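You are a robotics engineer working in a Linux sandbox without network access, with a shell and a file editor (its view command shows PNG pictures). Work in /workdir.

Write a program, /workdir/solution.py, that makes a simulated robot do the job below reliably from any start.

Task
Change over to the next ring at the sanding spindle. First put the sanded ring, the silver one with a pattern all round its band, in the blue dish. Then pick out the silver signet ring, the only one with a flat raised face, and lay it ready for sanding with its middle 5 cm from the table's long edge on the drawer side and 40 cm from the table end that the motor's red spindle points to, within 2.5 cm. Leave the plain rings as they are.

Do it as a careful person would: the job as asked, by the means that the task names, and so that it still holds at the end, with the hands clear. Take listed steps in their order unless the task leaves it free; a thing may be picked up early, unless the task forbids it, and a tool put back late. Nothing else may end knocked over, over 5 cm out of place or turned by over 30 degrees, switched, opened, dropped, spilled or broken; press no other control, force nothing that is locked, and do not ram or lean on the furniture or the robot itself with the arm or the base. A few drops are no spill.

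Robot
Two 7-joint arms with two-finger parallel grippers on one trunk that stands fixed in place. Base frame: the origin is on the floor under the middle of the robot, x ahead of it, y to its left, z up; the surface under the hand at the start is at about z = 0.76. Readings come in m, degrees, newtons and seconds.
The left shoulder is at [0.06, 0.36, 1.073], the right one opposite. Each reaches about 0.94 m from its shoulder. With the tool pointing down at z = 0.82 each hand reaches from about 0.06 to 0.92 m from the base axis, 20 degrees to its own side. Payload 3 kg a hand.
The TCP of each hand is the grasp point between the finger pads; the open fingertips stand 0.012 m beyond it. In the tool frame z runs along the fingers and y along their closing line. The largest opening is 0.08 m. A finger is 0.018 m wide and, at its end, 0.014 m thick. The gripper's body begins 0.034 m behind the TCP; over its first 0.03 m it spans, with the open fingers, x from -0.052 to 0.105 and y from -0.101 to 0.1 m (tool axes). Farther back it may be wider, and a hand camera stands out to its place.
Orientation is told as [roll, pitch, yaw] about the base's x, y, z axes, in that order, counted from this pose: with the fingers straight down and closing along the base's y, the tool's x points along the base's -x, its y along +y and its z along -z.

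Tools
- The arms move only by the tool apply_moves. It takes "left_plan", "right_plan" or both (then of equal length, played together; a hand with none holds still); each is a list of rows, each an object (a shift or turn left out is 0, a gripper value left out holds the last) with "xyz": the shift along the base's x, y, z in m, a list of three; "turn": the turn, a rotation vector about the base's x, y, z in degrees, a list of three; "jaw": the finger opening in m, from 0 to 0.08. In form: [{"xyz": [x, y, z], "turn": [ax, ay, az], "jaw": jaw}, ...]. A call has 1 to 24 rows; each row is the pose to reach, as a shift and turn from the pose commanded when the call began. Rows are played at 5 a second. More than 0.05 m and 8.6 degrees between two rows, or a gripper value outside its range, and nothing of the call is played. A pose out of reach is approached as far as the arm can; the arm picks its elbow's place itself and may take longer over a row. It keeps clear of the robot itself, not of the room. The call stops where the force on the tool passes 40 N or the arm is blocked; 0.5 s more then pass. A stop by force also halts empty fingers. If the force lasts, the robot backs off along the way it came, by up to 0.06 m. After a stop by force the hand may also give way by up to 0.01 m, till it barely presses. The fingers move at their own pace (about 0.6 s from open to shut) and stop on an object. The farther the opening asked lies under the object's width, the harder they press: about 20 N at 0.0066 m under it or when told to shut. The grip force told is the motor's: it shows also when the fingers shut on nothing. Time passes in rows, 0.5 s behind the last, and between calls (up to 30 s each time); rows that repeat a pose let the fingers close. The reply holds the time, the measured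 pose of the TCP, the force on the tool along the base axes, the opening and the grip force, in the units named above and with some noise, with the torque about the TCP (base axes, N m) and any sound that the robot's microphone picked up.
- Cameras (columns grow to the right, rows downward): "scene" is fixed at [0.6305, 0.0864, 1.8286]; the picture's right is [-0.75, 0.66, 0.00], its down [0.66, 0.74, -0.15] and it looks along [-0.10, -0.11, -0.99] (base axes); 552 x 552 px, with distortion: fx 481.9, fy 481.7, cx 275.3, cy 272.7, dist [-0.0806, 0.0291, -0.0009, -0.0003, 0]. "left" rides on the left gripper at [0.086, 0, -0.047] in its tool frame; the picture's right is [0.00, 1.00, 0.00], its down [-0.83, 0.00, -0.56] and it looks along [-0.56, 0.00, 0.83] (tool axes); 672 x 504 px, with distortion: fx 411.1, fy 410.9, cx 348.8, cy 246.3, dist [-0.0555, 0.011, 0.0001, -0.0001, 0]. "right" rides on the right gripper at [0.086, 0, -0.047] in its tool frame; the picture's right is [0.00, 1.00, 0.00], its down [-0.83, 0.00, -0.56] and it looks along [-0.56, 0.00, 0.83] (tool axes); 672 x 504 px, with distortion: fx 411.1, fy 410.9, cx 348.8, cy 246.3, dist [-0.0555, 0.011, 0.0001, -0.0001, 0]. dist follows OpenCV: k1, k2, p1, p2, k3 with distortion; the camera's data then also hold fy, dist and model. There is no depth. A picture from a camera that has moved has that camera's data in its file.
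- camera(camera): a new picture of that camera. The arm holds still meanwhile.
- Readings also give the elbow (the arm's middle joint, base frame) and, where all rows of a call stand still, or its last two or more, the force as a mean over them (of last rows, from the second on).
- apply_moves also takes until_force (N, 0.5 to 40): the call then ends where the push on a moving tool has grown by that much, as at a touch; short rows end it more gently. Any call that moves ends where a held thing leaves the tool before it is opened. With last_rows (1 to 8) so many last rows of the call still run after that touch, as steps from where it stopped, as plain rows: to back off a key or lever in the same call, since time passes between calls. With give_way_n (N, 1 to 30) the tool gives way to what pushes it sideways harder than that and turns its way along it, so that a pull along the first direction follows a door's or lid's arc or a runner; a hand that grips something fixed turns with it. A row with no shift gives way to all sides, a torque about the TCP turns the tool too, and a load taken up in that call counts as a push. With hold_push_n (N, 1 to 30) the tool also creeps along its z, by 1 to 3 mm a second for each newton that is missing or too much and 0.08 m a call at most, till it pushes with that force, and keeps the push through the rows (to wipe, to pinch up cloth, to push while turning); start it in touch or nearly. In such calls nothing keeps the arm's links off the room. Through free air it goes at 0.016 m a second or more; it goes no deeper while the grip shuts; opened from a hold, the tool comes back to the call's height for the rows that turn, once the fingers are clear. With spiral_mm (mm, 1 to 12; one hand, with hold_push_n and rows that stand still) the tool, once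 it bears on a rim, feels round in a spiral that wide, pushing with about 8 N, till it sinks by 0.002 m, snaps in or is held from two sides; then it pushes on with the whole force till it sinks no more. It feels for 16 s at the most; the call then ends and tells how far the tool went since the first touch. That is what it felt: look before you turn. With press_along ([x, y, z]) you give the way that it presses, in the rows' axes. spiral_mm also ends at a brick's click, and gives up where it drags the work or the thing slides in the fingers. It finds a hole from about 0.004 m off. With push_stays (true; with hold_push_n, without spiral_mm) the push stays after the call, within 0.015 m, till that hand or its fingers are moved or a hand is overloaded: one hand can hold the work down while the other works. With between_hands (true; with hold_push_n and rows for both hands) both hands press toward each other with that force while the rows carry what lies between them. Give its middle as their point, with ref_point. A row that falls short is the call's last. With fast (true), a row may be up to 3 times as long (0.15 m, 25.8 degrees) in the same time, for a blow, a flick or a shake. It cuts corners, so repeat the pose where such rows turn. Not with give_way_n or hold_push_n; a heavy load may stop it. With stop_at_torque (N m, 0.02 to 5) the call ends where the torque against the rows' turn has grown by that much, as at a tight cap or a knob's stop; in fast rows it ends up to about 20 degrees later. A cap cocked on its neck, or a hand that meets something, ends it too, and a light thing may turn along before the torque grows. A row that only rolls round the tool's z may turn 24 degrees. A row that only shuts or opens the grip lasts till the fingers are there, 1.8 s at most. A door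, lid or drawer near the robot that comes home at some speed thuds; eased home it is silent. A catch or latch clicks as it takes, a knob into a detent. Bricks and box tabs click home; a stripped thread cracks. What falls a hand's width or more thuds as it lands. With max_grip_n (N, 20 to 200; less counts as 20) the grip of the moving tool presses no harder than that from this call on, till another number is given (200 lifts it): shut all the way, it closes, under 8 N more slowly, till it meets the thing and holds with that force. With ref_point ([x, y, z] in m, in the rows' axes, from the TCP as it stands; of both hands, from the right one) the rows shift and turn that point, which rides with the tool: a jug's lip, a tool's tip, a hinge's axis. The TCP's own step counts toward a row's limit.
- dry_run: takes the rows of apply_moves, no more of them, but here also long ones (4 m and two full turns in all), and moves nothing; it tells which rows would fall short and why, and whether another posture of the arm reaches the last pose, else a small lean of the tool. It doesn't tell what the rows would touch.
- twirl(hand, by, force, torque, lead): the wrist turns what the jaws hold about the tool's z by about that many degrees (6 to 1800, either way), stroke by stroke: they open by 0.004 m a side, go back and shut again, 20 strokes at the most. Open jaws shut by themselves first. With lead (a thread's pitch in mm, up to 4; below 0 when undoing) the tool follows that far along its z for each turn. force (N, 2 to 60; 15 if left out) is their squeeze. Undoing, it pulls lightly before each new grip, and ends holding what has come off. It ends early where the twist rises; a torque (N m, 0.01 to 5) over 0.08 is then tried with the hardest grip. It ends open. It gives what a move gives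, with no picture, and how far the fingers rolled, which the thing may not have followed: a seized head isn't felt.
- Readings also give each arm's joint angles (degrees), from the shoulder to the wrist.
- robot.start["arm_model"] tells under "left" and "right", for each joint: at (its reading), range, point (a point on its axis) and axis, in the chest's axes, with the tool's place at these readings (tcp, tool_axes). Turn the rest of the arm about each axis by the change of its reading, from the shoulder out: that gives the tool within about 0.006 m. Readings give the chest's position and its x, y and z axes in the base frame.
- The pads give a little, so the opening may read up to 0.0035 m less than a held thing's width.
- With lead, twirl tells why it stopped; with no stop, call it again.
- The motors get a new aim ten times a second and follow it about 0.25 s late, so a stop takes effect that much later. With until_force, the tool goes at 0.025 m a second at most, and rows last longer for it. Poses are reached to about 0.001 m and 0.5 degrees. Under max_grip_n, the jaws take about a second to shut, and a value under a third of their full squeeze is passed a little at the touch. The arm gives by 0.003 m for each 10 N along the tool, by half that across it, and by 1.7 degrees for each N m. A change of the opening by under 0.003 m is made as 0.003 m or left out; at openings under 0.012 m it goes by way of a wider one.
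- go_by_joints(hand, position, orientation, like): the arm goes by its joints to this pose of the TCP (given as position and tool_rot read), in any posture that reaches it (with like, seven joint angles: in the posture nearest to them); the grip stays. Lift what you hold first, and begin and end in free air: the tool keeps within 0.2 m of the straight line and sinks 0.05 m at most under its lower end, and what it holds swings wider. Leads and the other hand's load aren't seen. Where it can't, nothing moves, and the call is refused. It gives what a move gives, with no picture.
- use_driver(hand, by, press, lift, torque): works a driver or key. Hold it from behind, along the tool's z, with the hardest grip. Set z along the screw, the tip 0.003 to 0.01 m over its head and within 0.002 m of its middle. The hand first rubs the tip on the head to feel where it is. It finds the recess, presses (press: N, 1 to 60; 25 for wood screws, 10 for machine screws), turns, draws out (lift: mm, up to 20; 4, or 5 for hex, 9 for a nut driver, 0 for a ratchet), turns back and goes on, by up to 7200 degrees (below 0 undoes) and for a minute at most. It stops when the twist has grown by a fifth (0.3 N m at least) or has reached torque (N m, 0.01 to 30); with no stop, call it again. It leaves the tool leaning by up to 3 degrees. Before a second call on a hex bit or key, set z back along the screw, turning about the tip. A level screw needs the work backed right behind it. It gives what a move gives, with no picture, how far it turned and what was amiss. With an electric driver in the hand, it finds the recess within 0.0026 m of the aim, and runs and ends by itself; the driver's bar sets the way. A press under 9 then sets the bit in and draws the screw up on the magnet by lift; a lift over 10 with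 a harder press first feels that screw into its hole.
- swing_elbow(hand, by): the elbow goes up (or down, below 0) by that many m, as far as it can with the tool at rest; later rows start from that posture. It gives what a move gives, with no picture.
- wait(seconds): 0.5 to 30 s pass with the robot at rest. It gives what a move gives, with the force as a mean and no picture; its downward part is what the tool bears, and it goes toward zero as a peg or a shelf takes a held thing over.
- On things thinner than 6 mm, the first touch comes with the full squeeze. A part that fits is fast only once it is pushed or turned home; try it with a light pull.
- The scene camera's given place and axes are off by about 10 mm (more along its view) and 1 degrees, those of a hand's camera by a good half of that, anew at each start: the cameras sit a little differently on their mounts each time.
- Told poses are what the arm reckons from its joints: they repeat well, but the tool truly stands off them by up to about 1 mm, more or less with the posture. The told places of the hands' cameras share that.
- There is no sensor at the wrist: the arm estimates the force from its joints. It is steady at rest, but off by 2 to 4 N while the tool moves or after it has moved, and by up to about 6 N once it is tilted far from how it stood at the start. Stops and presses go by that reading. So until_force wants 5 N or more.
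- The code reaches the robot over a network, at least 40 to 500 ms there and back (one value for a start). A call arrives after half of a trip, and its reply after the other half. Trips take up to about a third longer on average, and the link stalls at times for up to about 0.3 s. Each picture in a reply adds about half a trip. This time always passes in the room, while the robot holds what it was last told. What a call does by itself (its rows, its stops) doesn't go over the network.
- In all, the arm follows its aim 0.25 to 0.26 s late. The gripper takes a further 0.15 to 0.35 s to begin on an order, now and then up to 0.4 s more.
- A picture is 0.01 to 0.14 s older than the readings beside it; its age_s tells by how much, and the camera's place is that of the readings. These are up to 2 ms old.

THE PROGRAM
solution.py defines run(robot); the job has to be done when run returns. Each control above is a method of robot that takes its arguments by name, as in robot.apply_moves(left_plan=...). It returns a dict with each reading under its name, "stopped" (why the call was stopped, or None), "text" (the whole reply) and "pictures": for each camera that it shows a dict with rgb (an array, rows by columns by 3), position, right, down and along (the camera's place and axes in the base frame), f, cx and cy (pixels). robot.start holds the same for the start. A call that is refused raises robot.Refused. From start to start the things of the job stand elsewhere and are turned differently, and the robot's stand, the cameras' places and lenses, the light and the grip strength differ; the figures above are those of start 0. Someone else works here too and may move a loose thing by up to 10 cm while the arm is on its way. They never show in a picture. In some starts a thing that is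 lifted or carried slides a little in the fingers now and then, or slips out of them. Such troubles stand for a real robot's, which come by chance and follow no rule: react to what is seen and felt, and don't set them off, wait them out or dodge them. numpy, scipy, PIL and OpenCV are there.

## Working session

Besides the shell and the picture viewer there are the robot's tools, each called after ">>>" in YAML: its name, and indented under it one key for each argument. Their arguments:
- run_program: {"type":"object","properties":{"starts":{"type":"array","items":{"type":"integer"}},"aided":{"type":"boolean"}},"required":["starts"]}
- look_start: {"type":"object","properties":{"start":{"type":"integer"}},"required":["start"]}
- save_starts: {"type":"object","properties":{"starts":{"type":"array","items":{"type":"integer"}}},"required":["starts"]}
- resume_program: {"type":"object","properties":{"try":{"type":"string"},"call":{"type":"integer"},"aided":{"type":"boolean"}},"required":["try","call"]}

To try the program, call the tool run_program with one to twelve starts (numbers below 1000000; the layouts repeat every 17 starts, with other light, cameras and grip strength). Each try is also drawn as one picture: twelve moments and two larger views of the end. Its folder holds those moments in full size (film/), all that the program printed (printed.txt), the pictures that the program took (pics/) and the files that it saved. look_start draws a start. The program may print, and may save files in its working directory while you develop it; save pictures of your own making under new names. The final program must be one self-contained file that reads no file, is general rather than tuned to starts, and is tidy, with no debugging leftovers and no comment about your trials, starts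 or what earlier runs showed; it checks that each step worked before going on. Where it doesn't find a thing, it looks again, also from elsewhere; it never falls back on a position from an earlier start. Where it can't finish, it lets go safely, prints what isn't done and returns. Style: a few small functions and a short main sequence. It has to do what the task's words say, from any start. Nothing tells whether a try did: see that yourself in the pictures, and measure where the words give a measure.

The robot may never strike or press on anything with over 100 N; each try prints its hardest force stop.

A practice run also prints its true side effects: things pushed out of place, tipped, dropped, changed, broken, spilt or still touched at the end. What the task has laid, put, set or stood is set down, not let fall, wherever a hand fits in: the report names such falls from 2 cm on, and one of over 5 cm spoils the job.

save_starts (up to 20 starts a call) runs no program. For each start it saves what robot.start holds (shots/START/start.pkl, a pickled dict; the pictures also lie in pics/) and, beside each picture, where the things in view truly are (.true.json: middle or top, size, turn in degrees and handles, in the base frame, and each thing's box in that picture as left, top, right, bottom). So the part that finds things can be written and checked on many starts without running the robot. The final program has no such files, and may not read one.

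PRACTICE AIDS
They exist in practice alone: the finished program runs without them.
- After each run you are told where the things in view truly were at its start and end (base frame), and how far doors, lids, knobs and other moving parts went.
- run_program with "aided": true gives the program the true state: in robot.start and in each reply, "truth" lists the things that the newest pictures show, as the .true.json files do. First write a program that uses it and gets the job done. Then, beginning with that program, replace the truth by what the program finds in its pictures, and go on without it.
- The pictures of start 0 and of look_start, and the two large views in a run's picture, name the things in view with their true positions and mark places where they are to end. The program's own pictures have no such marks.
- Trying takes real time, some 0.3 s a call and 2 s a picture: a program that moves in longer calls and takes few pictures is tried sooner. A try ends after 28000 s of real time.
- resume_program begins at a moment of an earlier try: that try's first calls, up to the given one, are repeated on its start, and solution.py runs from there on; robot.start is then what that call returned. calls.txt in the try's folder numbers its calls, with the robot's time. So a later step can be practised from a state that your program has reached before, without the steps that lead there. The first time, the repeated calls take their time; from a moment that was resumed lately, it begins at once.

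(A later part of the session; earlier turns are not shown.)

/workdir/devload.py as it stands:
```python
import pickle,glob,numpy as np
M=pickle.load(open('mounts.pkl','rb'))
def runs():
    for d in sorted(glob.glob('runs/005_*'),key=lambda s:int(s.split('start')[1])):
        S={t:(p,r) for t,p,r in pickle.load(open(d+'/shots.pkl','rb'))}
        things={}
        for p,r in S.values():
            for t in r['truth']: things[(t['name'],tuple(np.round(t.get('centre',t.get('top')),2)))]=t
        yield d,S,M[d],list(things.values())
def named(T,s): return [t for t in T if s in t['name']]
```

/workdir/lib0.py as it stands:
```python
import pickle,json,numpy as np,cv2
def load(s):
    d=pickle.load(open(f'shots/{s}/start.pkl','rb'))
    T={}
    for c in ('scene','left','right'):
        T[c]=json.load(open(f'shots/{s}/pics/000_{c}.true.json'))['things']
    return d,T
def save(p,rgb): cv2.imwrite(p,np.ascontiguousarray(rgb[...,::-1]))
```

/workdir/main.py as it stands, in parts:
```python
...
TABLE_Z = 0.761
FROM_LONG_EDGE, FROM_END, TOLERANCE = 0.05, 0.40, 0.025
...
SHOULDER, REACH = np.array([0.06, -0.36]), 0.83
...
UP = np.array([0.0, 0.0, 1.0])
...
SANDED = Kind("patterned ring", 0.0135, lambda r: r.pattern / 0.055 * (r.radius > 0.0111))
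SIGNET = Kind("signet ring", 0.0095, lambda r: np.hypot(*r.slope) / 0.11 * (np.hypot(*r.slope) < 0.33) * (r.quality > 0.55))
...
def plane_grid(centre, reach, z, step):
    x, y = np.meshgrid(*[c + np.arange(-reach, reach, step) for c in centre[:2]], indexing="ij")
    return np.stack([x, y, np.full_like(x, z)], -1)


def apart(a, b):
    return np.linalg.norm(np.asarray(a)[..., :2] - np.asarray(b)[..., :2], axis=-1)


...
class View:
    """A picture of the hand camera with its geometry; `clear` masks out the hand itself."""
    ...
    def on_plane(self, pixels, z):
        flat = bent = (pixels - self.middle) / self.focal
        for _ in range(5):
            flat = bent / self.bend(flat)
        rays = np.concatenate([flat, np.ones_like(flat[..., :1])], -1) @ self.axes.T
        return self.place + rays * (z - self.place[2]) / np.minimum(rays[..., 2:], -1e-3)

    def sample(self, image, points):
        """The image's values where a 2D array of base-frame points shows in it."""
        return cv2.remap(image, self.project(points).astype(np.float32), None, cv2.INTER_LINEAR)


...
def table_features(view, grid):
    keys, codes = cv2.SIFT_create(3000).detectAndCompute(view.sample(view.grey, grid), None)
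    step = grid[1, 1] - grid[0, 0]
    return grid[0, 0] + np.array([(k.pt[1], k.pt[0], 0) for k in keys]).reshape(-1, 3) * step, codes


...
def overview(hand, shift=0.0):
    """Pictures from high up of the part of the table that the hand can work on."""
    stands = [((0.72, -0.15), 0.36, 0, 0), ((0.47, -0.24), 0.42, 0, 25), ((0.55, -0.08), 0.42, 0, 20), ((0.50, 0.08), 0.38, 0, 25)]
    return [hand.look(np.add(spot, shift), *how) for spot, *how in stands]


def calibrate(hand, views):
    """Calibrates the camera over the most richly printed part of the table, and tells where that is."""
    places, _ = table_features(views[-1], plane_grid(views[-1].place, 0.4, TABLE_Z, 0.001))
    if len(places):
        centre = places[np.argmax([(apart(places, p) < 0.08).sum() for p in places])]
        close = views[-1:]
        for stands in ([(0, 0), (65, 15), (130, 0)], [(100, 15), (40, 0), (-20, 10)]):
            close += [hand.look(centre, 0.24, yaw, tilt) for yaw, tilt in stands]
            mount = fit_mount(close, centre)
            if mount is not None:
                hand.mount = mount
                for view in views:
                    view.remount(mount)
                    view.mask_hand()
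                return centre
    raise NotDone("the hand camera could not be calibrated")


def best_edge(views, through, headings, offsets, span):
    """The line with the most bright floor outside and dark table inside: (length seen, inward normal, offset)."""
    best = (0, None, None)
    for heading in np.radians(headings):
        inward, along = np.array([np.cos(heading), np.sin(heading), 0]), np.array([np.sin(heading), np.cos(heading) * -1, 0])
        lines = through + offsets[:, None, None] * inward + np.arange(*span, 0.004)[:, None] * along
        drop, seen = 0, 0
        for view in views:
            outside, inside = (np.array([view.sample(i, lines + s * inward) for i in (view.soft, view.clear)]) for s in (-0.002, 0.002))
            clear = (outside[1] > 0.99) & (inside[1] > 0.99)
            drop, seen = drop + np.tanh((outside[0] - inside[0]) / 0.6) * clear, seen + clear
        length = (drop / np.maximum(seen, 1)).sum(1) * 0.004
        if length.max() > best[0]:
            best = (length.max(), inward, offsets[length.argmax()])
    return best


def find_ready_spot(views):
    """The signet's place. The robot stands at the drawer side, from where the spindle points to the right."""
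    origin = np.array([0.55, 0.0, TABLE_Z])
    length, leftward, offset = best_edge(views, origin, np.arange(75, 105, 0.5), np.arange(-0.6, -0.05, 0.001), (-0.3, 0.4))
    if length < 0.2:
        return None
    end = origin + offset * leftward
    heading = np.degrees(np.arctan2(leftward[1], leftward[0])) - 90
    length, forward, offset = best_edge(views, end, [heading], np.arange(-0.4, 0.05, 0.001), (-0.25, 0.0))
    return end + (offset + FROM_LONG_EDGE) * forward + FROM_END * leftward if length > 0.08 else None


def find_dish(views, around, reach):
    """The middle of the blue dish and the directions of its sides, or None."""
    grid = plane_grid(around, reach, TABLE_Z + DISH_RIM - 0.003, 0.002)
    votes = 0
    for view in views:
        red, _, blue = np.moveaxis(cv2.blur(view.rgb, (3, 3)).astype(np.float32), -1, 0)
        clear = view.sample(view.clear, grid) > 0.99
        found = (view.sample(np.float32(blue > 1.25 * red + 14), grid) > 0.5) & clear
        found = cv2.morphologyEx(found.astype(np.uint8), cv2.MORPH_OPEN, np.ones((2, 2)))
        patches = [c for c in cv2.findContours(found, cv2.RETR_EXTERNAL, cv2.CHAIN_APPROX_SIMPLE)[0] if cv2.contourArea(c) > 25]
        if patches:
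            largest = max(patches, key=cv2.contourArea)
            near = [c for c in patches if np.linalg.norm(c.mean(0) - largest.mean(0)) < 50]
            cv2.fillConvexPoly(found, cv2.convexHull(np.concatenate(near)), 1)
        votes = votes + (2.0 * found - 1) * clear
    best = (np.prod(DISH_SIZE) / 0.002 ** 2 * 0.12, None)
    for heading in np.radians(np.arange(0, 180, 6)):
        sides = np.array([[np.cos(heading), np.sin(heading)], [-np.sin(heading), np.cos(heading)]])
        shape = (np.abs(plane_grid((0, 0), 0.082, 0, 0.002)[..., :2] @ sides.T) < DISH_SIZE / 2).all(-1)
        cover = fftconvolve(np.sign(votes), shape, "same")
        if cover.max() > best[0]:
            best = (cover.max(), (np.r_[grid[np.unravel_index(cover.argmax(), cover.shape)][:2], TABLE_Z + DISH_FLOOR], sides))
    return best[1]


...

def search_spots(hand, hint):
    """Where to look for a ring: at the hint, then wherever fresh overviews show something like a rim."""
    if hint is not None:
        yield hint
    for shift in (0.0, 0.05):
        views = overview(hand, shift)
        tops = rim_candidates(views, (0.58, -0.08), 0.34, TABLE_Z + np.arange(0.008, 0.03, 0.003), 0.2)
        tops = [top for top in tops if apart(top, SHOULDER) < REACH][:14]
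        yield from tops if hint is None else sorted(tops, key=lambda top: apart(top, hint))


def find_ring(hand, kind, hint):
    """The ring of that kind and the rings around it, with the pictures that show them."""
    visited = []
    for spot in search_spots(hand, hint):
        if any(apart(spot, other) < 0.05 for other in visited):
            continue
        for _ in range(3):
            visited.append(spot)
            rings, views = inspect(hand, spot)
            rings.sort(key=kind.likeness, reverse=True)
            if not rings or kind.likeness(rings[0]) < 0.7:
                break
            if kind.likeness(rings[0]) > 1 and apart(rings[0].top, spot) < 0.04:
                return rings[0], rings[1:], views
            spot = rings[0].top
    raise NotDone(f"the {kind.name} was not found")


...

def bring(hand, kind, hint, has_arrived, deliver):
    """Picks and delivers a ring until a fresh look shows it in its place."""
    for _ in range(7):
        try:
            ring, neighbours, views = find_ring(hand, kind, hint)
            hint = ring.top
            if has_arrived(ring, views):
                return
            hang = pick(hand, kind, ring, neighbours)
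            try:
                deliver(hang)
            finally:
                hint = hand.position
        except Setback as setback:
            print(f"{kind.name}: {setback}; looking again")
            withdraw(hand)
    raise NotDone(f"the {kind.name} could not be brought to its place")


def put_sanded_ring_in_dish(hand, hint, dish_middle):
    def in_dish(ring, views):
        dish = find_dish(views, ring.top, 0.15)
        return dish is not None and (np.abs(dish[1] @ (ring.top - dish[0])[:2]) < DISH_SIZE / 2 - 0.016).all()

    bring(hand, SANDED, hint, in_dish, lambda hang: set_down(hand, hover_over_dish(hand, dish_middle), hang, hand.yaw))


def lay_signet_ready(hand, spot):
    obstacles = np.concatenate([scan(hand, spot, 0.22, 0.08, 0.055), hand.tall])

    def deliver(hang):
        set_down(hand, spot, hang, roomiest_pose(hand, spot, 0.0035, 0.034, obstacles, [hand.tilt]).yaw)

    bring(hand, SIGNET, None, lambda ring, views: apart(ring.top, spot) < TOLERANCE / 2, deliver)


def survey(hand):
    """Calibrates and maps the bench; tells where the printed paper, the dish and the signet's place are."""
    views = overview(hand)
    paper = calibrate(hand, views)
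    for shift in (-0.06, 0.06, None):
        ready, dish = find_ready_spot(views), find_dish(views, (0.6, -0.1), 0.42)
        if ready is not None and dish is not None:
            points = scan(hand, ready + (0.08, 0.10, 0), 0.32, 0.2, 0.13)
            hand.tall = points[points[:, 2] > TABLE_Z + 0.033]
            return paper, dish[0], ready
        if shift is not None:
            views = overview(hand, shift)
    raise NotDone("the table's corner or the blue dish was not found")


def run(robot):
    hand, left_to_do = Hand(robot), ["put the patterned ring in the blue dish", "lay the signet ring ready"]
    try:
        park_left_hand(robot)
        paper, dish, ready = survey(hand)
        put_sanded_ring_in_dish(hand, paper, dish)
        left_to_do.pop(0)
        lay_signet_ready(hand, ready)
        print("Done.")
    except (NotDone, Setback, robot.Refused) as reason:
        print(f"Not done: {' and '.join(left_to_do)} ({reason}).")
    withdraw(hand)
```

View /workdir/viz/ov1.png

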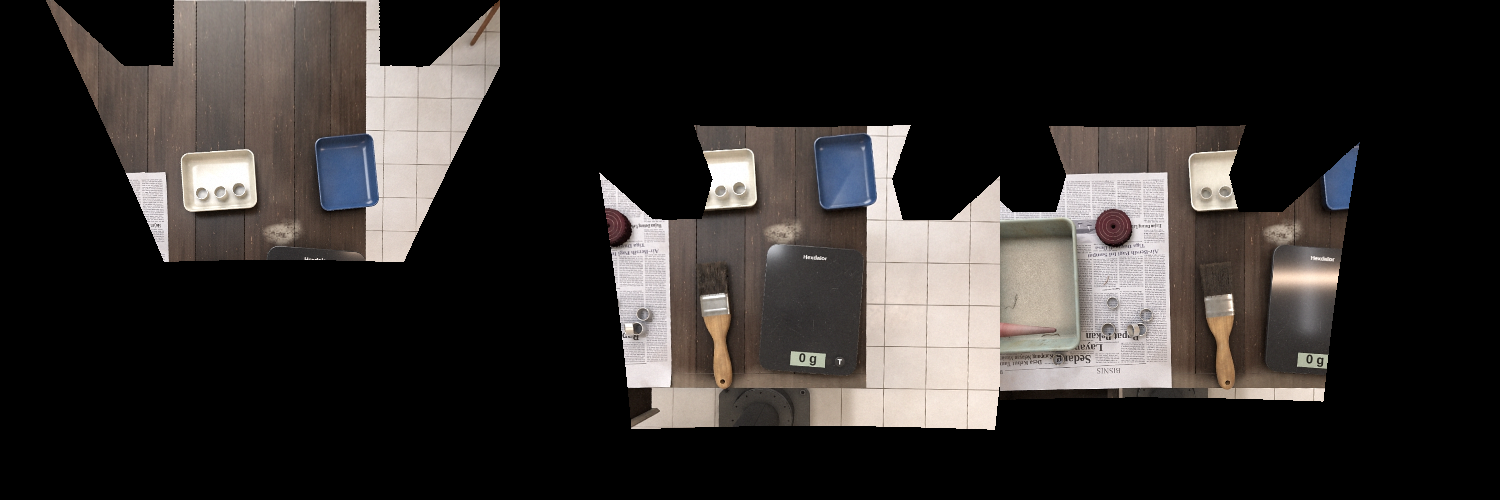

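View /workdir/start0/pics/000_scene.png

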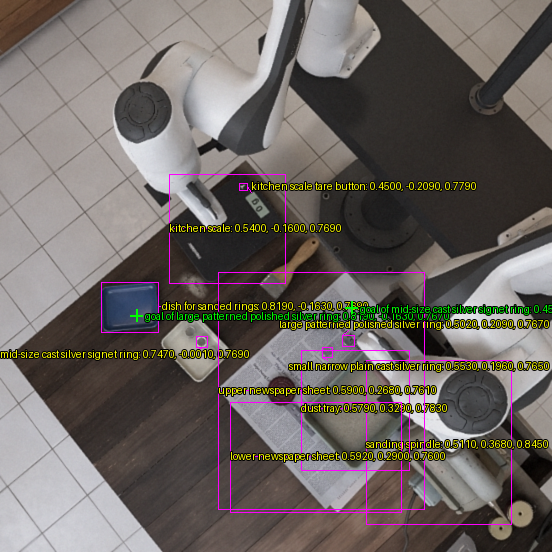

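```bash
cd /workdir && sed -n 298,320p main.py; cat > t_ov2.py <<'E'
from main import *
from devload import *
import time
def round_things(views, centre, reach):
    grid = plane_grid(centre, reach, TABLE_Z + 0.008, 0.001)
    x, y = np.mgrid[-0.016:0.016:33j, -0.016:0.016:33j]
    band = np.exp(-0.5 * ((np.hypot(x, y) - 0.0105) / 0.002) ** 2)
    best = 0
    for view in views:
        image = view.sample(view.soft, grid)
        slope = cv2.Sobel(image, cv2.CV_32F, 0, 1) / 8 + 1j * cv2.Sobel(image, cv2.CV_32F, 1, 0) / 8
        field = slope ** 2 / (np.abs(slope) ** 2 + K ** 2)
        votes = fftconvolve(field, band * np.exp(-2j * np.arctan2(y, x)) / band.sum(), "same").real
        best = np.maximum(best, votes * cv2.erode(view.sample(view.clear, grid), np.ones((33, 33))))
    peaks = (best == maximum_filter(best, 17)) & (best > 0.1)
    o=np.argsort(-best[peaks])
    return grid[peaks][o],best[peaks][o]
for K in (0.03,0.06):
  for d,S,m,T in runs():
    V=[View(S[k][0],S[k][1]['p'],S[k][1]['R'],0.08,m) for k in ('o0','o1','o2')]
    t1=time.time()
    tops,sc=round_things(V,(0.58,-0.08),0.34)
    lab=[]
    for p,s in list(zip(tops,sc))[:16]:
        n=min(named(T,' ring'),key=lambda t:apart(t['centre'],p)); lab.append((('S' if 'signet' in n['name'] else 'P' if 'patt' in n['name'] else 'r') if apart(n['centre'],p)<0.008 else '.')+'%d'%(s*100))
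    print(d[-7:],' '.join(lab),round(time.time()-t1,1))
E
python3 t_ov2.py
```

```text
    """The middle of the blue dish and the directions of its sides, or None."""
    grid = plane_grid(around, reach, TABLE_Z + DISH_RIM - 0.003, 0.002)
    votes = 0
    for view in views:
        red, _, blue = np.moveaxis(cv2.blur(view.rgb, (3, 3)).astype(np.float32), -1, 0)
        clear = view.sample(view.clear, grid) > 0.99
        found = (view.sample(np.float32(blue > 1.25 * red + 14), grid) > 0.5) & clear
        found = cv2.morphologyEx(found.astype(np.uint8), cv2.MORPH_OPEN, np.ones((2, 2)))
        patches = [c for c in cv2.findContours(found, cv2.RETR_EXTERNAL, cv2.CHAIN_APPROX_SIMPLE)[0] if cv2.contourArea(c) > 25]
        if patches:
            largest = max(patches, key=cv2.contourArea)
            near = [c for c in patches if np.linalg.norm(c.mean(0) - largest.mean(0)) < 50]
            cv2.fillConvexPoly(found, cv2.convexHull(np.concatenate(near)), 1)
        votes = votes + (2.0 * found - 1) * clear
    best = (np.prod(DISH_SIZE) / 0.002 ** 2 * 0.12, None)
    for heading in np.radians(np.arange(0, 180, 6)):
        sides = np.array([[np.cos(heading), np.sin(heading)], [-np.sin(heading), np.cos(heading)]])
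        shape = (np.abs(plane_grid((0, 0), 0.082, 0, 0.002)[..., :2] @ sides.T) < DISH_SIZE / 2).all(-1)
        cover = fftconvolve(np.sign(votes), shape, "same")
        if cover.max() > best[0]:
            best = (cover.max(), (np.r_[grid[np.unravel_index(cover.argmax(), cover.shape)][:2], TABLE_Z + DISH_FLOOR], sides))
    return best[1]

_start0 P67 r60 r58 r51 .50 r49 S46 r42 .41 .39 .39 .38 .37 .36 .35 .35 0.3
_start1 r56 r56 .54 r51 S50 r44 r44 P40 r37 .37 .35 .33 .33 .33 .33 .32 0.3
_start2 P67 r61 r61 S56 .56 r52 r50 .40 .38 r38 r38 .37 .37 .37 .36 .35 0.3
_start3 r57 r56 .55 P52 S50 r49 r46 .46 r44 .38 .38 .36 .36 .36 .35 r35 0.3
_start4 P66 r60 .53 S53 r52 r49 r48 .38 .38 r37 .37 .37 .36 r36 .35 .33 0.3
_start5 P63 r62 S60 r58 .58 r51 r44 r43 r43 .39 .39 .37 .36 .35 .34 .33 0.4
_start6 P63 r57 r57 .56 S51 r51 r49 .41 .38 .37 .36 .36 r35 .35 .34 .34 0.5
_start8 S57 .55 r51 r49 r46 P43 .42 r41 .38 .37 .31 .30 .29 .29 .29 .28 0.4
_start9 r62 P62 .55 S50 r50 r49 r48 .44 .40 r39 .39 .38 .38 .37 r37 .36 0.4
start10 r56 S55 P52 .52 r51 r49 r42 r41 r41 .37 .37 .37 .34 .34 .34 .31 0.4
start12 P62 r59 r55 .53 r48 r47 S47 .41 .39 r39 .37 .35 .34 .34 .34 .32 0.4
start15 r58 S56 P56 r55 .54 r52 r43 r41 r39 .39 .37 .37 .36 .35 .32 .31 0.4
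_start0 P57 r47 r47 r41 r38 r35 .33 S31 .31 .30 .29 .28 .27 .27 .27 .26 0.4
_start1 r47 r44 r41 S39 .38 r36 r34 P34 .34 r28 .27 .26 .26 .25 .25 .25 0.4
_start2 P58 r51 r48 S43 r41 r39 .38 .33 .32 r31 r29 .28 .28 .27 .27 .26 0.4
_start3 P46 r46 r45 .38 r38 r37 S37 r35 .34 .32 .30 .29 r27 .27 .26 .26 0.4
_start4 P56 r49 r43 S41 r39 r38 .37 .34 .32 r31 r28 .27 .27 .27 .27 .26 0.4
_start5 P54 r48 r47 S44 .39 r38 r35 .34 r34 .32 r32 .28 .27 .27 .27 .27 0.4
_start6 P52 r46 r43 r38 S37 r37 .36 .33 .32 r28 .28 .27 .26 .26 .26 .25 0.4
_start8 S43 r39 .38 r38 r36 P35 .34 r34 .29 .28 .27 .25 .25 .24 .24 .23 0.4
_start9 P53 r51 r39 r39 r36 .36 S35 .35 .34 r33 .31 .30 .30 r30 .30 .27 0.4
start10 P47 r46 S42 r40 r39 .36 r35 .34 r33 .32 r31 .31 .28 .26 .26 .25 0.4
start12 P54 r47 r45 r39 r37 .35 .35 S34 r33 .31 .31 .26 .26 .26 .25 .25 0.4
start15 P48 r46 r42 r40 S40 .37 .34 .33 r33 r31 r30 .28 .27 .26 .25 .24 0.4
```

```bash
cd /workdir && python3 -c "
from lib0 import *
d,T=load(0)
seen=set()
for c in T:
    for t in T[c]:
        if t['name'] not in seen: seen.add(t['name']); print({k:v for k,v in t.items() if k!='box'})
"; python3 -c "
from devload import *
for d,S,m,T in runs():
    for k,(p,r) in S.items(): print(k,np.round(r['p'],3),np.round(p['position'],3),np.round(p['along'],2))
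    break
"
```

```text
{'name': 'large patterned polished silver ring', 'centre': [0.502, 0.209, 0.767], 'size': [0.024, 0.024, 0.014], 'yaw': 131.0, 'tilt': 0, 'foot_top_z': [0.761, 0.774]}
{'name': 'dish for sanded rings', 'centre': [0.819, -0.163, 0.769], 'size': [0.125, 0.1, 0.018], 'yaw': -35.0, 'tilt': 0, 'foot_top_z': [0.76, 0.778]}
{'name': 'mid-size cast silver signet ring', 'centre': [0.747, -0.001, 0.769], 'size': [0.023, 0.022, 0.012], 'yaw': -140.0, 'tilt': 6, 'foot_top_z': [0.762, 0.776]}
{'name': 'newspaper before the tray', 'top': [0.44, 0.2, 0.762], 'size': [0.17, 0.048], 'yaw': -90.0}
{'name': 'sanding spindle', 'centre': [0.511, 0.368, 0.845], 'moves': 'turns', 'axis': [0.0, -1.0, 0.0], 'pivot': [0.511, 0.447, 0.845], 'now': 0.0, 'shut_open': [0.0, 360.0]}
{'name': 'kitchen scale', 'centre': [0.54, -0.16, 0.769], 'size': [0.17, 0.22, 0.018], 'yaw': -94.0, 'tilt': 0, 'foot_top_z': [0.76, 0.778]}
{'name': 'kitchen scale tare button', 'centre': [0.45, -0.209, 0.779], 'handles': [[0.45, -0.209, 0.781]], 'moves': 'slides', 'axis': [0.0, 0.0, -1.0], 'now': -0.0, 'shut_open': [0.0, 0.002]}
{'name': 'dust tray', 'centre': [0.579, 0.329, 0.783], 'size': [0.163, 0.207, 0.045], 'yaw': -87.0, 'tilt': 0, 'foot_top_z': [0.761, 0.806]}
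{'name': 'brown wire scrap', 'centre': [0.495, 0.307, 0.765], 'size': [0.033, 0.006, 0.002], 'yaw': -90.0, 'tilt': 0, 'foot_top_z': [0.764, 0.766]}
{'name': 'wire scrap', 'centre': [0.5, 0.348, 0.765], 'size': [0.042, 0.009, 0.002], 'yaw': -90.0, 'tilt': 0, 'foot_top_z': [0.764, 0.766]}
{'name': 'small narrow plain cast silver ring', 'centre': [0.452, 0.292, 0.764], 'size': [0.021, 0.021, 0.007], 'yaw': -90.0, 'tilt': 0, 'foot_top_z': [0.761, 0.768]}
{'name': 'upper newspaper sheet', 'centre': [0.59, 0.268, 0.761], 'corners': [[0.787, 0.1, 0.764], [0.778, 0.445, 0.766], [0.393, 0.435, 0.761], [0.402, 0.091, 0.765]], 'top_z': 0.766, 'own_corners': [[0.393, 0.435, 0.761], [0.402, 0.091, 0.765], [0.787, 0.1, 0.764], [0.778, 0.445, 0.766]], 'lies_open': 1.0}
{'name': 'lower newspaper sheet', 'centre': [0.592, 0.29, 0.76], 'corners': [[0.788, 0.139, 0.761], [0.764, 0.468, 0.761], [0.395, 0.441, 0.76], [0.42, 0.112, 0.76]], 'top_z': 0.761, 'own_corners': [[0.395, 0.441, 0.76], [0.42, 0.112, 0.76], [0.788, 0.139, 0.761], [0.764, 0.468, 0.761]], 'lies_open': 1.0}
o0 [ 0.604 -0.15   1.011] [ 0.518 -0.15   1.058] [ 0.56 -0.   -0.83]
o1 [ 0.461 -0.2    1.096] [ 0.402 -0.2    1.175] [ 0.16  0.   -0.99]
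o2 [0.498 0.079 1.055] [0.44  0.079 1.135] [ 0.15  0.   -0.99]
s0 [0.497 0.19  0.905] [0.41  0.189 0.953] [ 0.56 -0.   -0.83]
s1 [0.538 0.186 0.911] [0.507 0.122 0.979] [ 0.14  0.3  -0.94]
s2 [0.567 0.158 0.906] [0.622 0.092 0.953] [-0.36  0.43 -0.83]
r0 [0.501 0.188 0.877] [0.501 0.102 0.924] [ 0.    0.56 -0.83]
r1 [0.487 0.196 0.877] [0.42  0.14  0.924] [ 0.43  0.36 -0.82]
g0 [ 0.753 -0.002  0.838] [ 0.667 -0.002  0.886] [ 0.56  0.   -0.83]
g1 [0.752 0.006 0.838] [ 0.708 -0.069  0.885] [ 0.29  0.49 -0.82]
g2 [0.743 0.005 0.838] [ 0.785 -0.07   0.886] [-0.28  0.49 -0.83]
g3 [0.744 0.024 0.832] [ 0.755 -0.044  0.903] [-0.05  0.3  -0.95]
```

View /workdir/start0/pics/000_left.png

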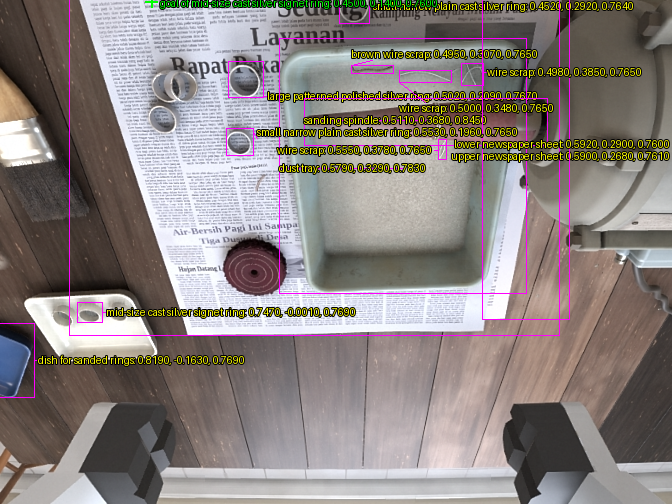

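```bash
cd /workdir && python3 - <<'E'
s=open('main.py').read()
def rep(a,b):
    global s
    assert s.count(a)==1,(s.count(a),a)
    s=s.replace(a,b)
rep('''    places, _ = table_features(views[-1], plane_grid(views[-1].place, 0.4, TABLE_Z, 0.001))
''','''    places, _ = table_features(views[-1], plane_grid(views[-1].on_plane(views[-1].middle, TABLE_Z), 0.15, TABLE_Z, 0.001))
''')
rep('''most richly printed part of the table, and tells where that is."""''','''most richly printed part in the middle of the last view."""''')
rep('''                return centre
''','''                return
''')
rep('''        inward, along = np.array([np.cos(heading), np.sin(heading), 0]), np.array([np.sin(heading), np.cos(heading) * -1, 0])
        lines = through + offsets[:, None, None] * inward + np.arange(*span, 0.004)[:, None] * along
        drop, seen = 0, 0
        for view in views:
            outside, inside = (np.array([view.sample(i, lines + s * inward) for i in (view.soft, view.clear)]) for s in (-0.002, 0.002))
            clear = (outside[1] > 0.99) & (inside[1] > 0.99)
            drop, seen = drop + np.tanh((outside[0] - inside[0]) / 0.6) * clear, seen + clear
        length = (drop / np.maximum(seen, 1)).sum(1) * 0.004
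        if length.max() > best[0]:
            best = (length.max(), inward, offsets[length.argmax()])
''','''        inward = np.array([np.cos(heading), np.sin(heading), 0])
        offsets = np.arange(*across, 0.001)
        lines = through + offsets[:, None, None] * inward + np.arange(*along, 0.004)[:, None] * np.cross(inward, UP)
        drop, seen = 0, 0
        for view in views:
            shade = np.where(view.sample(view.clear, lines) > 0.99, view.sample(view.soft, lines), np.nan)
            step = np.minimum(shade[:-42], shade[38:-4]) - shade[42:]
            drop, seen = drop + np.nan_to_num(np.tanh(step / 0.6)), seen + np.isfinite(step)
        length = (drop / np.maximum(seen, 1)).sum(1) * 0.004
        if length.max() > best[0]:
            best = (length.max(), inward, offsets[length.argmax() + 40])
''')
rep('def best_edge(views, through, headings, offsets, span):','def best_edge(views, through, headings, across, along):')
rep('np.arange(75, 105, 0.5), np.arange(-0.6, -0.05, 0.001), (-0.3, 0.4))','np.arange(80, 100, 0.5), (-0.6, -0.05), (-0.3, 0.4))')
rep('[heading], np.arange(-0.4, 0.05, 0.001), (-0.25, 0.0))','[heading], (-0.45, 0.05), (-0.12, 0.0))')
rep('if length > 0.08 else None','if length > 0.04 else None')
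a=s.index('def search_spots'); b=s.index('def find_ring')
s=s[:a]+'''def round_things(views):
    """Places within reach where a view shows a ring-sized circle, the clearest first."""
    grid = plane_grid((0.58, -0.06), 0.36, TABLE_Z + 0.008, 0.001)
    x, y = np.mgrid[-0.016:0.016:33j, -0.016:0.016:33j]
    band = np.exp(-0.5 * ((np.hypot(x, y) - 0.0105) / 0.002) ** 2)
    best = 0
    for view in views:
        image = view.sample(view.soft, grid)
        slope = (cv2.Sobel(image, cv2.CV_32F, 0, 1) + 1j * cv2.Sobel(image, cv2.CV_32F, 1, 0)) / 8
        field = slope ** 2 / (np.abs(slope) ** 2 + 0.001)
        votes = fftconvolve(field, band * np.exp(-2j * np.arctan2(y, x)) / band.sum(), "same").real
        best = np.maximum(best, votes * cv2.erode(view.sample(view.clear, grid), np.ones((33, 33))))
    peaks = (best == maximum_filter(best, 17)) & (best > 0.3) & (apart(grid, SHOULDER) < REACH)
    return list(grid[peaks][np.argsort(-best[peaks])][:12])


def search_spots(hand, hints):
    """Where to look for a ring: at the hints, then at what fresh overviews show, nearest to the first hint first."""
    yield from hints
    for shift in (0.0, 0.05):
        yield from sorted(round_things(overview(hand, shift)), key=lambda spot: apart(spot, hints[0]))


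'''+s[b:]
rep('def find_ring(hand, kind, hint):','def find_ring(hand, kind, hints):')
rep('in search_spots(hand, hint):','in search_spots(hand, hints):')
rep('def bring(hand, kind, hint, has_arrived','def bring(hand, kind, hints, has_arrived')
rep('''find_ring(hand, kind, hint)
            hint = ring.top
''','''find_ring(hand, kind, hints)
            hints = [ring.top]
''')
rep('hint = hand.position','hints = [hand.position]')
rep('def put_sanded_ring_in_dish(hand, hint, dish_middle)','def put_sanded_ring_in_dish(hand, hints, dish_middle)')
rep('bring(hand, SANDED, hint,','bring(hand, SANDED, hints,')
rep('def lay_signet_ready(hand, spot):','def lay_signet_ready(hand, hints, spot):')
rep('bring(hand, SIGNET, None,','bring(hand, SIGNET, hints,')
rep('tells where the printed paper, the dish and the signet\'s place are','tells where rings may lie, and where the dish and the signet\'s place are')
rep('    paper = calibrate(hand, views)','    calibrate(hand, views)')
rep('return paper, dish[0], ready','return round_things(views), dish[0], ready')
rep('''        paper, dish, ready = survey(hand)
        put_sanded_ring_in_dish(hand, paper, dish)
        left_to_do.pop(0)
        lay_signet_ready(hand, ready)
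''','''        spots, dish, ready = survey(hand)
        put_sanded_ring_in_dish(hand, sorted(spots, key=lambda spot: apart(spot, ready) > 0.2), dish)
        left_to_do.pop(0)
        lay_signet_ready(hand, sorted(spots, key=lambda spot: apart(spot, ready) < 0.25), ready)
''')
open('main.py','w').write(s)
E
cat > t_ov.py <<'E'
from main import *
from devload import *
import time
for d,S,m,T in runs():
    V=[View(S[k][0],S[k][1]['p'],S[k][1]['R'],0.08,m) for k in ('o0','o1','o2')]
    o=np.array(named(T,'before')[0]['top']); t=time.time()
    r=find_ready_spot(V); dish=find_dish(V,(0.6,-0.1),0.42); t1=time.time()
    tops=round_things(V)
    lab=[]
    for p in tops:
        n=min(named(T,' ring'),key=lambda t:apart(t['centre'],p)); lab.append(('S' if 'signet' in n['name'] else 'P' if 'patt' in n['name'] else 'r') if apart(n['centre'],p)<0.008 else '.')
    print(d[-7:],np.round((r-o-[0.01,-0.06,0])*1e3)[:2],np.round((dish[0]-named(T,'sanded')[0]['centre'])*1e3)[:2],''.join(lab),round(t1-t,1),round(time.time()-t1,1))
E
python3 t_ov.py; cat main.py dbg.py > solution.py
```

```text
_start0 [-1.  1.] [5. 3.] PrrrrSr..... 3.0 0.4
_start1 [0. 0.] [6. 2.] rr.rSrrP.r.. 1.9 0.4
_start2 [0. 1.] [8. 4.] PrrS.rr..rr. 1.9 0.4
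_start3 [1. 1.] [6. 4.] rr.PSrr.r... 2.4 0.4
_start4 [0. 2.] [5. 3.] Pr.Srrr..r.. 1.9 0.4
_start5 [-1.  0.] [6. 1.] PrSr.rrrr... 1.9 0.4
_start6 [0. 0.] [6. 2.] Prr.Srr..... 1.9 0.4Traceback (most recent call last):
  File "/workdir/t_ov.py", line 12, in <module>
    print(d[-7:],np.round((r-o-[0.01,-0.06,0])*1e3)[:2],np.round((dish[0]-named(T,'sanded')[0]['centre'])*1e3)[:2],''.join(lab),round(t1-t,1),round(time.time()-t1,1))
                           ~^~
TypeError: unsupported operand type(s) for -: 'NoneType' and 'float'
```

```bash
cd /workdir && cat > t_edge.py <<'E'
from main import *
from devload import *
import time
from lib0 import save
im=[]
for d,S,m,T in runs():
    V=[View(S[k][0],S[k][1]['p'],S[k][1]['R'],0.08,m) for k in ('o0','o1','o2')]
    o=np.array(named(T,'before')[0]['top']); t=time.time()
    origin = np.array([0.55, 0.0, TABLE_Z])
    length, leftward, offset = best_edge(V, origin, np.arange(80, 100, 0.5), (-0.6, -0.05), (-0.3, 0.4))
    end = origin + offset * leftward
    heading = np.degrees(np.arctan2(leftward[1], leftward[0])) - 90
    l2, forward, off2 = best_edge(V, end, [heading], (-0.45, 0.05), (-0.12, 0.0))
    print(d,o[:2],round(length,3),round(heading,2),np.round(end,4),round(l2,3),np.round(end+off2*forward,4))
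    g=plane_grid((0.35,-0.2),0.22,TABLE_Z,0.0012); v=V[1]
    im.append(v.sample(v.rgb,g)[::-1,::-1][80:])
save('viz/e.png',np.vstack([np.hstack(im[i:i+4]) for i in (0,4,8)]))
E
python3 t_edge.py
```

```text
runs/005_start0 [0.44 0.2 ] 0.495 0.0 [ 0.55  -0.259  0.761] 0.07 [ 0.399 -0.259  0.761]
runs/005_start1 [0.34 0.15] 0.42 0.0 [ 0.55  -0.31   0.761] 0.05 [ 0.3   -0.31   0.761]
runs/005_start2 [0.39 0.1 ] 0.47 0.0 [ 0.55  -0.359  0.761] 0.077 [ 0.35  -0.359  0.761]
runs/005_start3 [0.39 0.15] 0.454 0.0 [ 0.55  -0.309  0.761] 0.062 [ 0.351 -0.309  0.761]
runs/005_start4 [0.39 0.1 ] 0.403 0.0 [ 0.55  -0.358  0.761] 0.081 [ 0.35  -0.358  0.761]
runs/005_start5 [0.34 0.15] 0.596 0.0 [ 0.55  -0.31   0.761] 0.042 [ 0.299 -0.31   0.761]
runs/005_start6 [0.39 0.1 ] 0.358 0.0 [ 0.55  -0.36   0.761] 0.07 [ 0.35  -0.36   0.761]
runs/005_start8 [0.34 0.2 ] 0.584 0.0 [ 0.55  -0.259  0.761] 0.024 [ 0.322 -0.259  0.761]
runs/005_start9 [0.44 0.1 ] 0.379 0.5 [ 0.5531 -0.36    0.761 ] 0.077 [ 0.4011 -0.3613  0.761 ]
runs/005_start10 [0.34 0.15] 0.498 0.0 [ 0.55  -0.311  0.761] 0.052 [ 0.299 -0.311  0.761]
runs/005_start12 [0.44 0.2 ] 0.506 0.0 [ 0.55  -0.259  0.761] 0.071 [ 0.4   -0.259  0.761]
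runs/005_start15 [0.34 0.15] 0.535 0.0 [ 0.55  -0.309  0.761] 0.03 [ 0.296 -0.309  0.761]
```

View /workdir/viz/e.png

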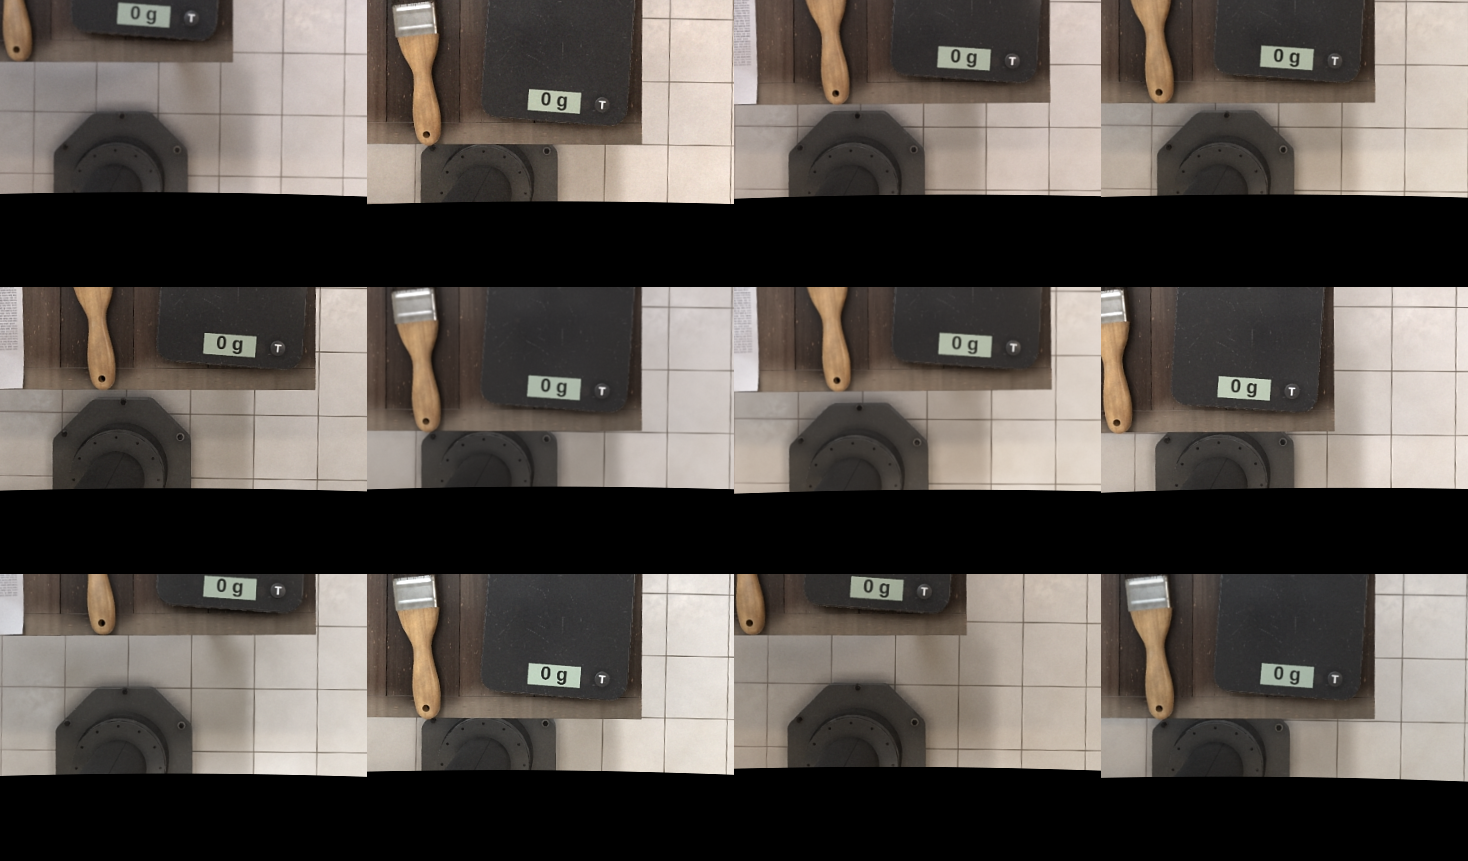

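```bash
cd /workdir && python3 - <<'E'
s=open('main.py').read()
a=s.index('def best_edge'); b=s.index('def find_dish')
s=s[:a]+'''def edge_shades(views, through, heading, across):
    """Each view's brightness over a strip along a heading: rows 1 mm apart leftward, columns 2 mm apart forward."""
    forward, leftward = np.array([[np.cos(heading), np.sin(heading), 0], [-np.sin(heading), np.cos(heading), 0]])
    strip = through + np.arange(*across, 0.001)[:, None, None] * leftward + np.arange(-0.4, 0.4, 0.002)[:, None] * forward
    shades = [np.where(view.sample(view.clear, strip) > 0.99, view.sample(view.soft, strip), np.nan) for view in views]
    return np.array(shades), strip, forward, leftward


def agreement(contrasts, clear_from):
    """From -1 to 1: how clearly the views that see a place show a contrast there."""
    return np.nansum(np.tanh(contrasts / clear_from), 0) / np.maximum(np.isfinite(contrasts).sum(0), 1)


def find_ready_spot(views):
    """The signet's place, or None. The robot stands at the drawer side, from where the spindle points to the right."""
    ends = []
    for heading in np.radians(np.arange(-8, 8, 0.5)):
        shades, strip, _, _ = edge_shades(views, np.array([0.55, 0.0, TABLE_Z]), heading, (-0.6, -0.05))
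        lengths = agreement(shades[:, :-4] - shades[:, 4:], 0.6).sum(1) * 0.002
        ends.append((lengths.max(), heading, strip[lengths.argmax() + 2, 200]))
    length, heading, on_end = max(ends, key=lambda end: end[0])
    shades, strip, forward, leftward = edge_shades(views, on_end, heading, (-0.025, 0.014))
    table = agreement(np.median(shades[:, :20], 1) - np.median(shades[:, 28:], 1), 0.25)
    begins = np.correlate(table, np.repeat([-1, 1], 12) / 12, "same")[:200]
    corner = strip[25, begins.argmax()]
    return corner + FROM_LONG_EDGE * forward + FROM_END * leftward if length > 0.2 and begins.max() > 0.5 else None


'''+s[b:]
open('main.py','w').write(s)
E
sed -i 's/best_edge //' dbg.py; python3 t_ov.py; cat main.py dbg.py > solution.py
```

```text
_start0 [0. 1.] [5. 3.] PrrrrSr..... 4.9 0.5
_start1 [2. 0.] [6. 2.] rr.rSrrP.r.. 3.8 0.4
_start2 [-2. -0.] [8. 4.] PrrS.rr..rr. 4.3 0.5
_start3 [0. 2.] [6. 4.] rr.PSrr.r... 3.2 0.4
_start4 [0. 2.] [5. 3.] Pr.Srrr..r.. 3.2 0.4
_start5 [2. 0.] [6. 1.] PrSr.rrrr... 3.1 0.4
_start6 [2. 0.] [6. 2.] Prr.Srr..... 3.2 0.4
_start8 [2. 1.] [6. 5.] S.rrrP.rr... 3.5 0.4
_start9 [-2. -1.] [7. 3.] rP.rSrr.r... 3.6 0.4
start10 [ 0. -1.] [5. 1.] rSP.rrrrr... 3.7 0.5
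start12 [0. 1.] [5. 4.] PrrrrS..rr.. 3.3 0.4
start15 [0. 1.] [5. 4.] rPSr.rrrr... 3.1 0.5
```

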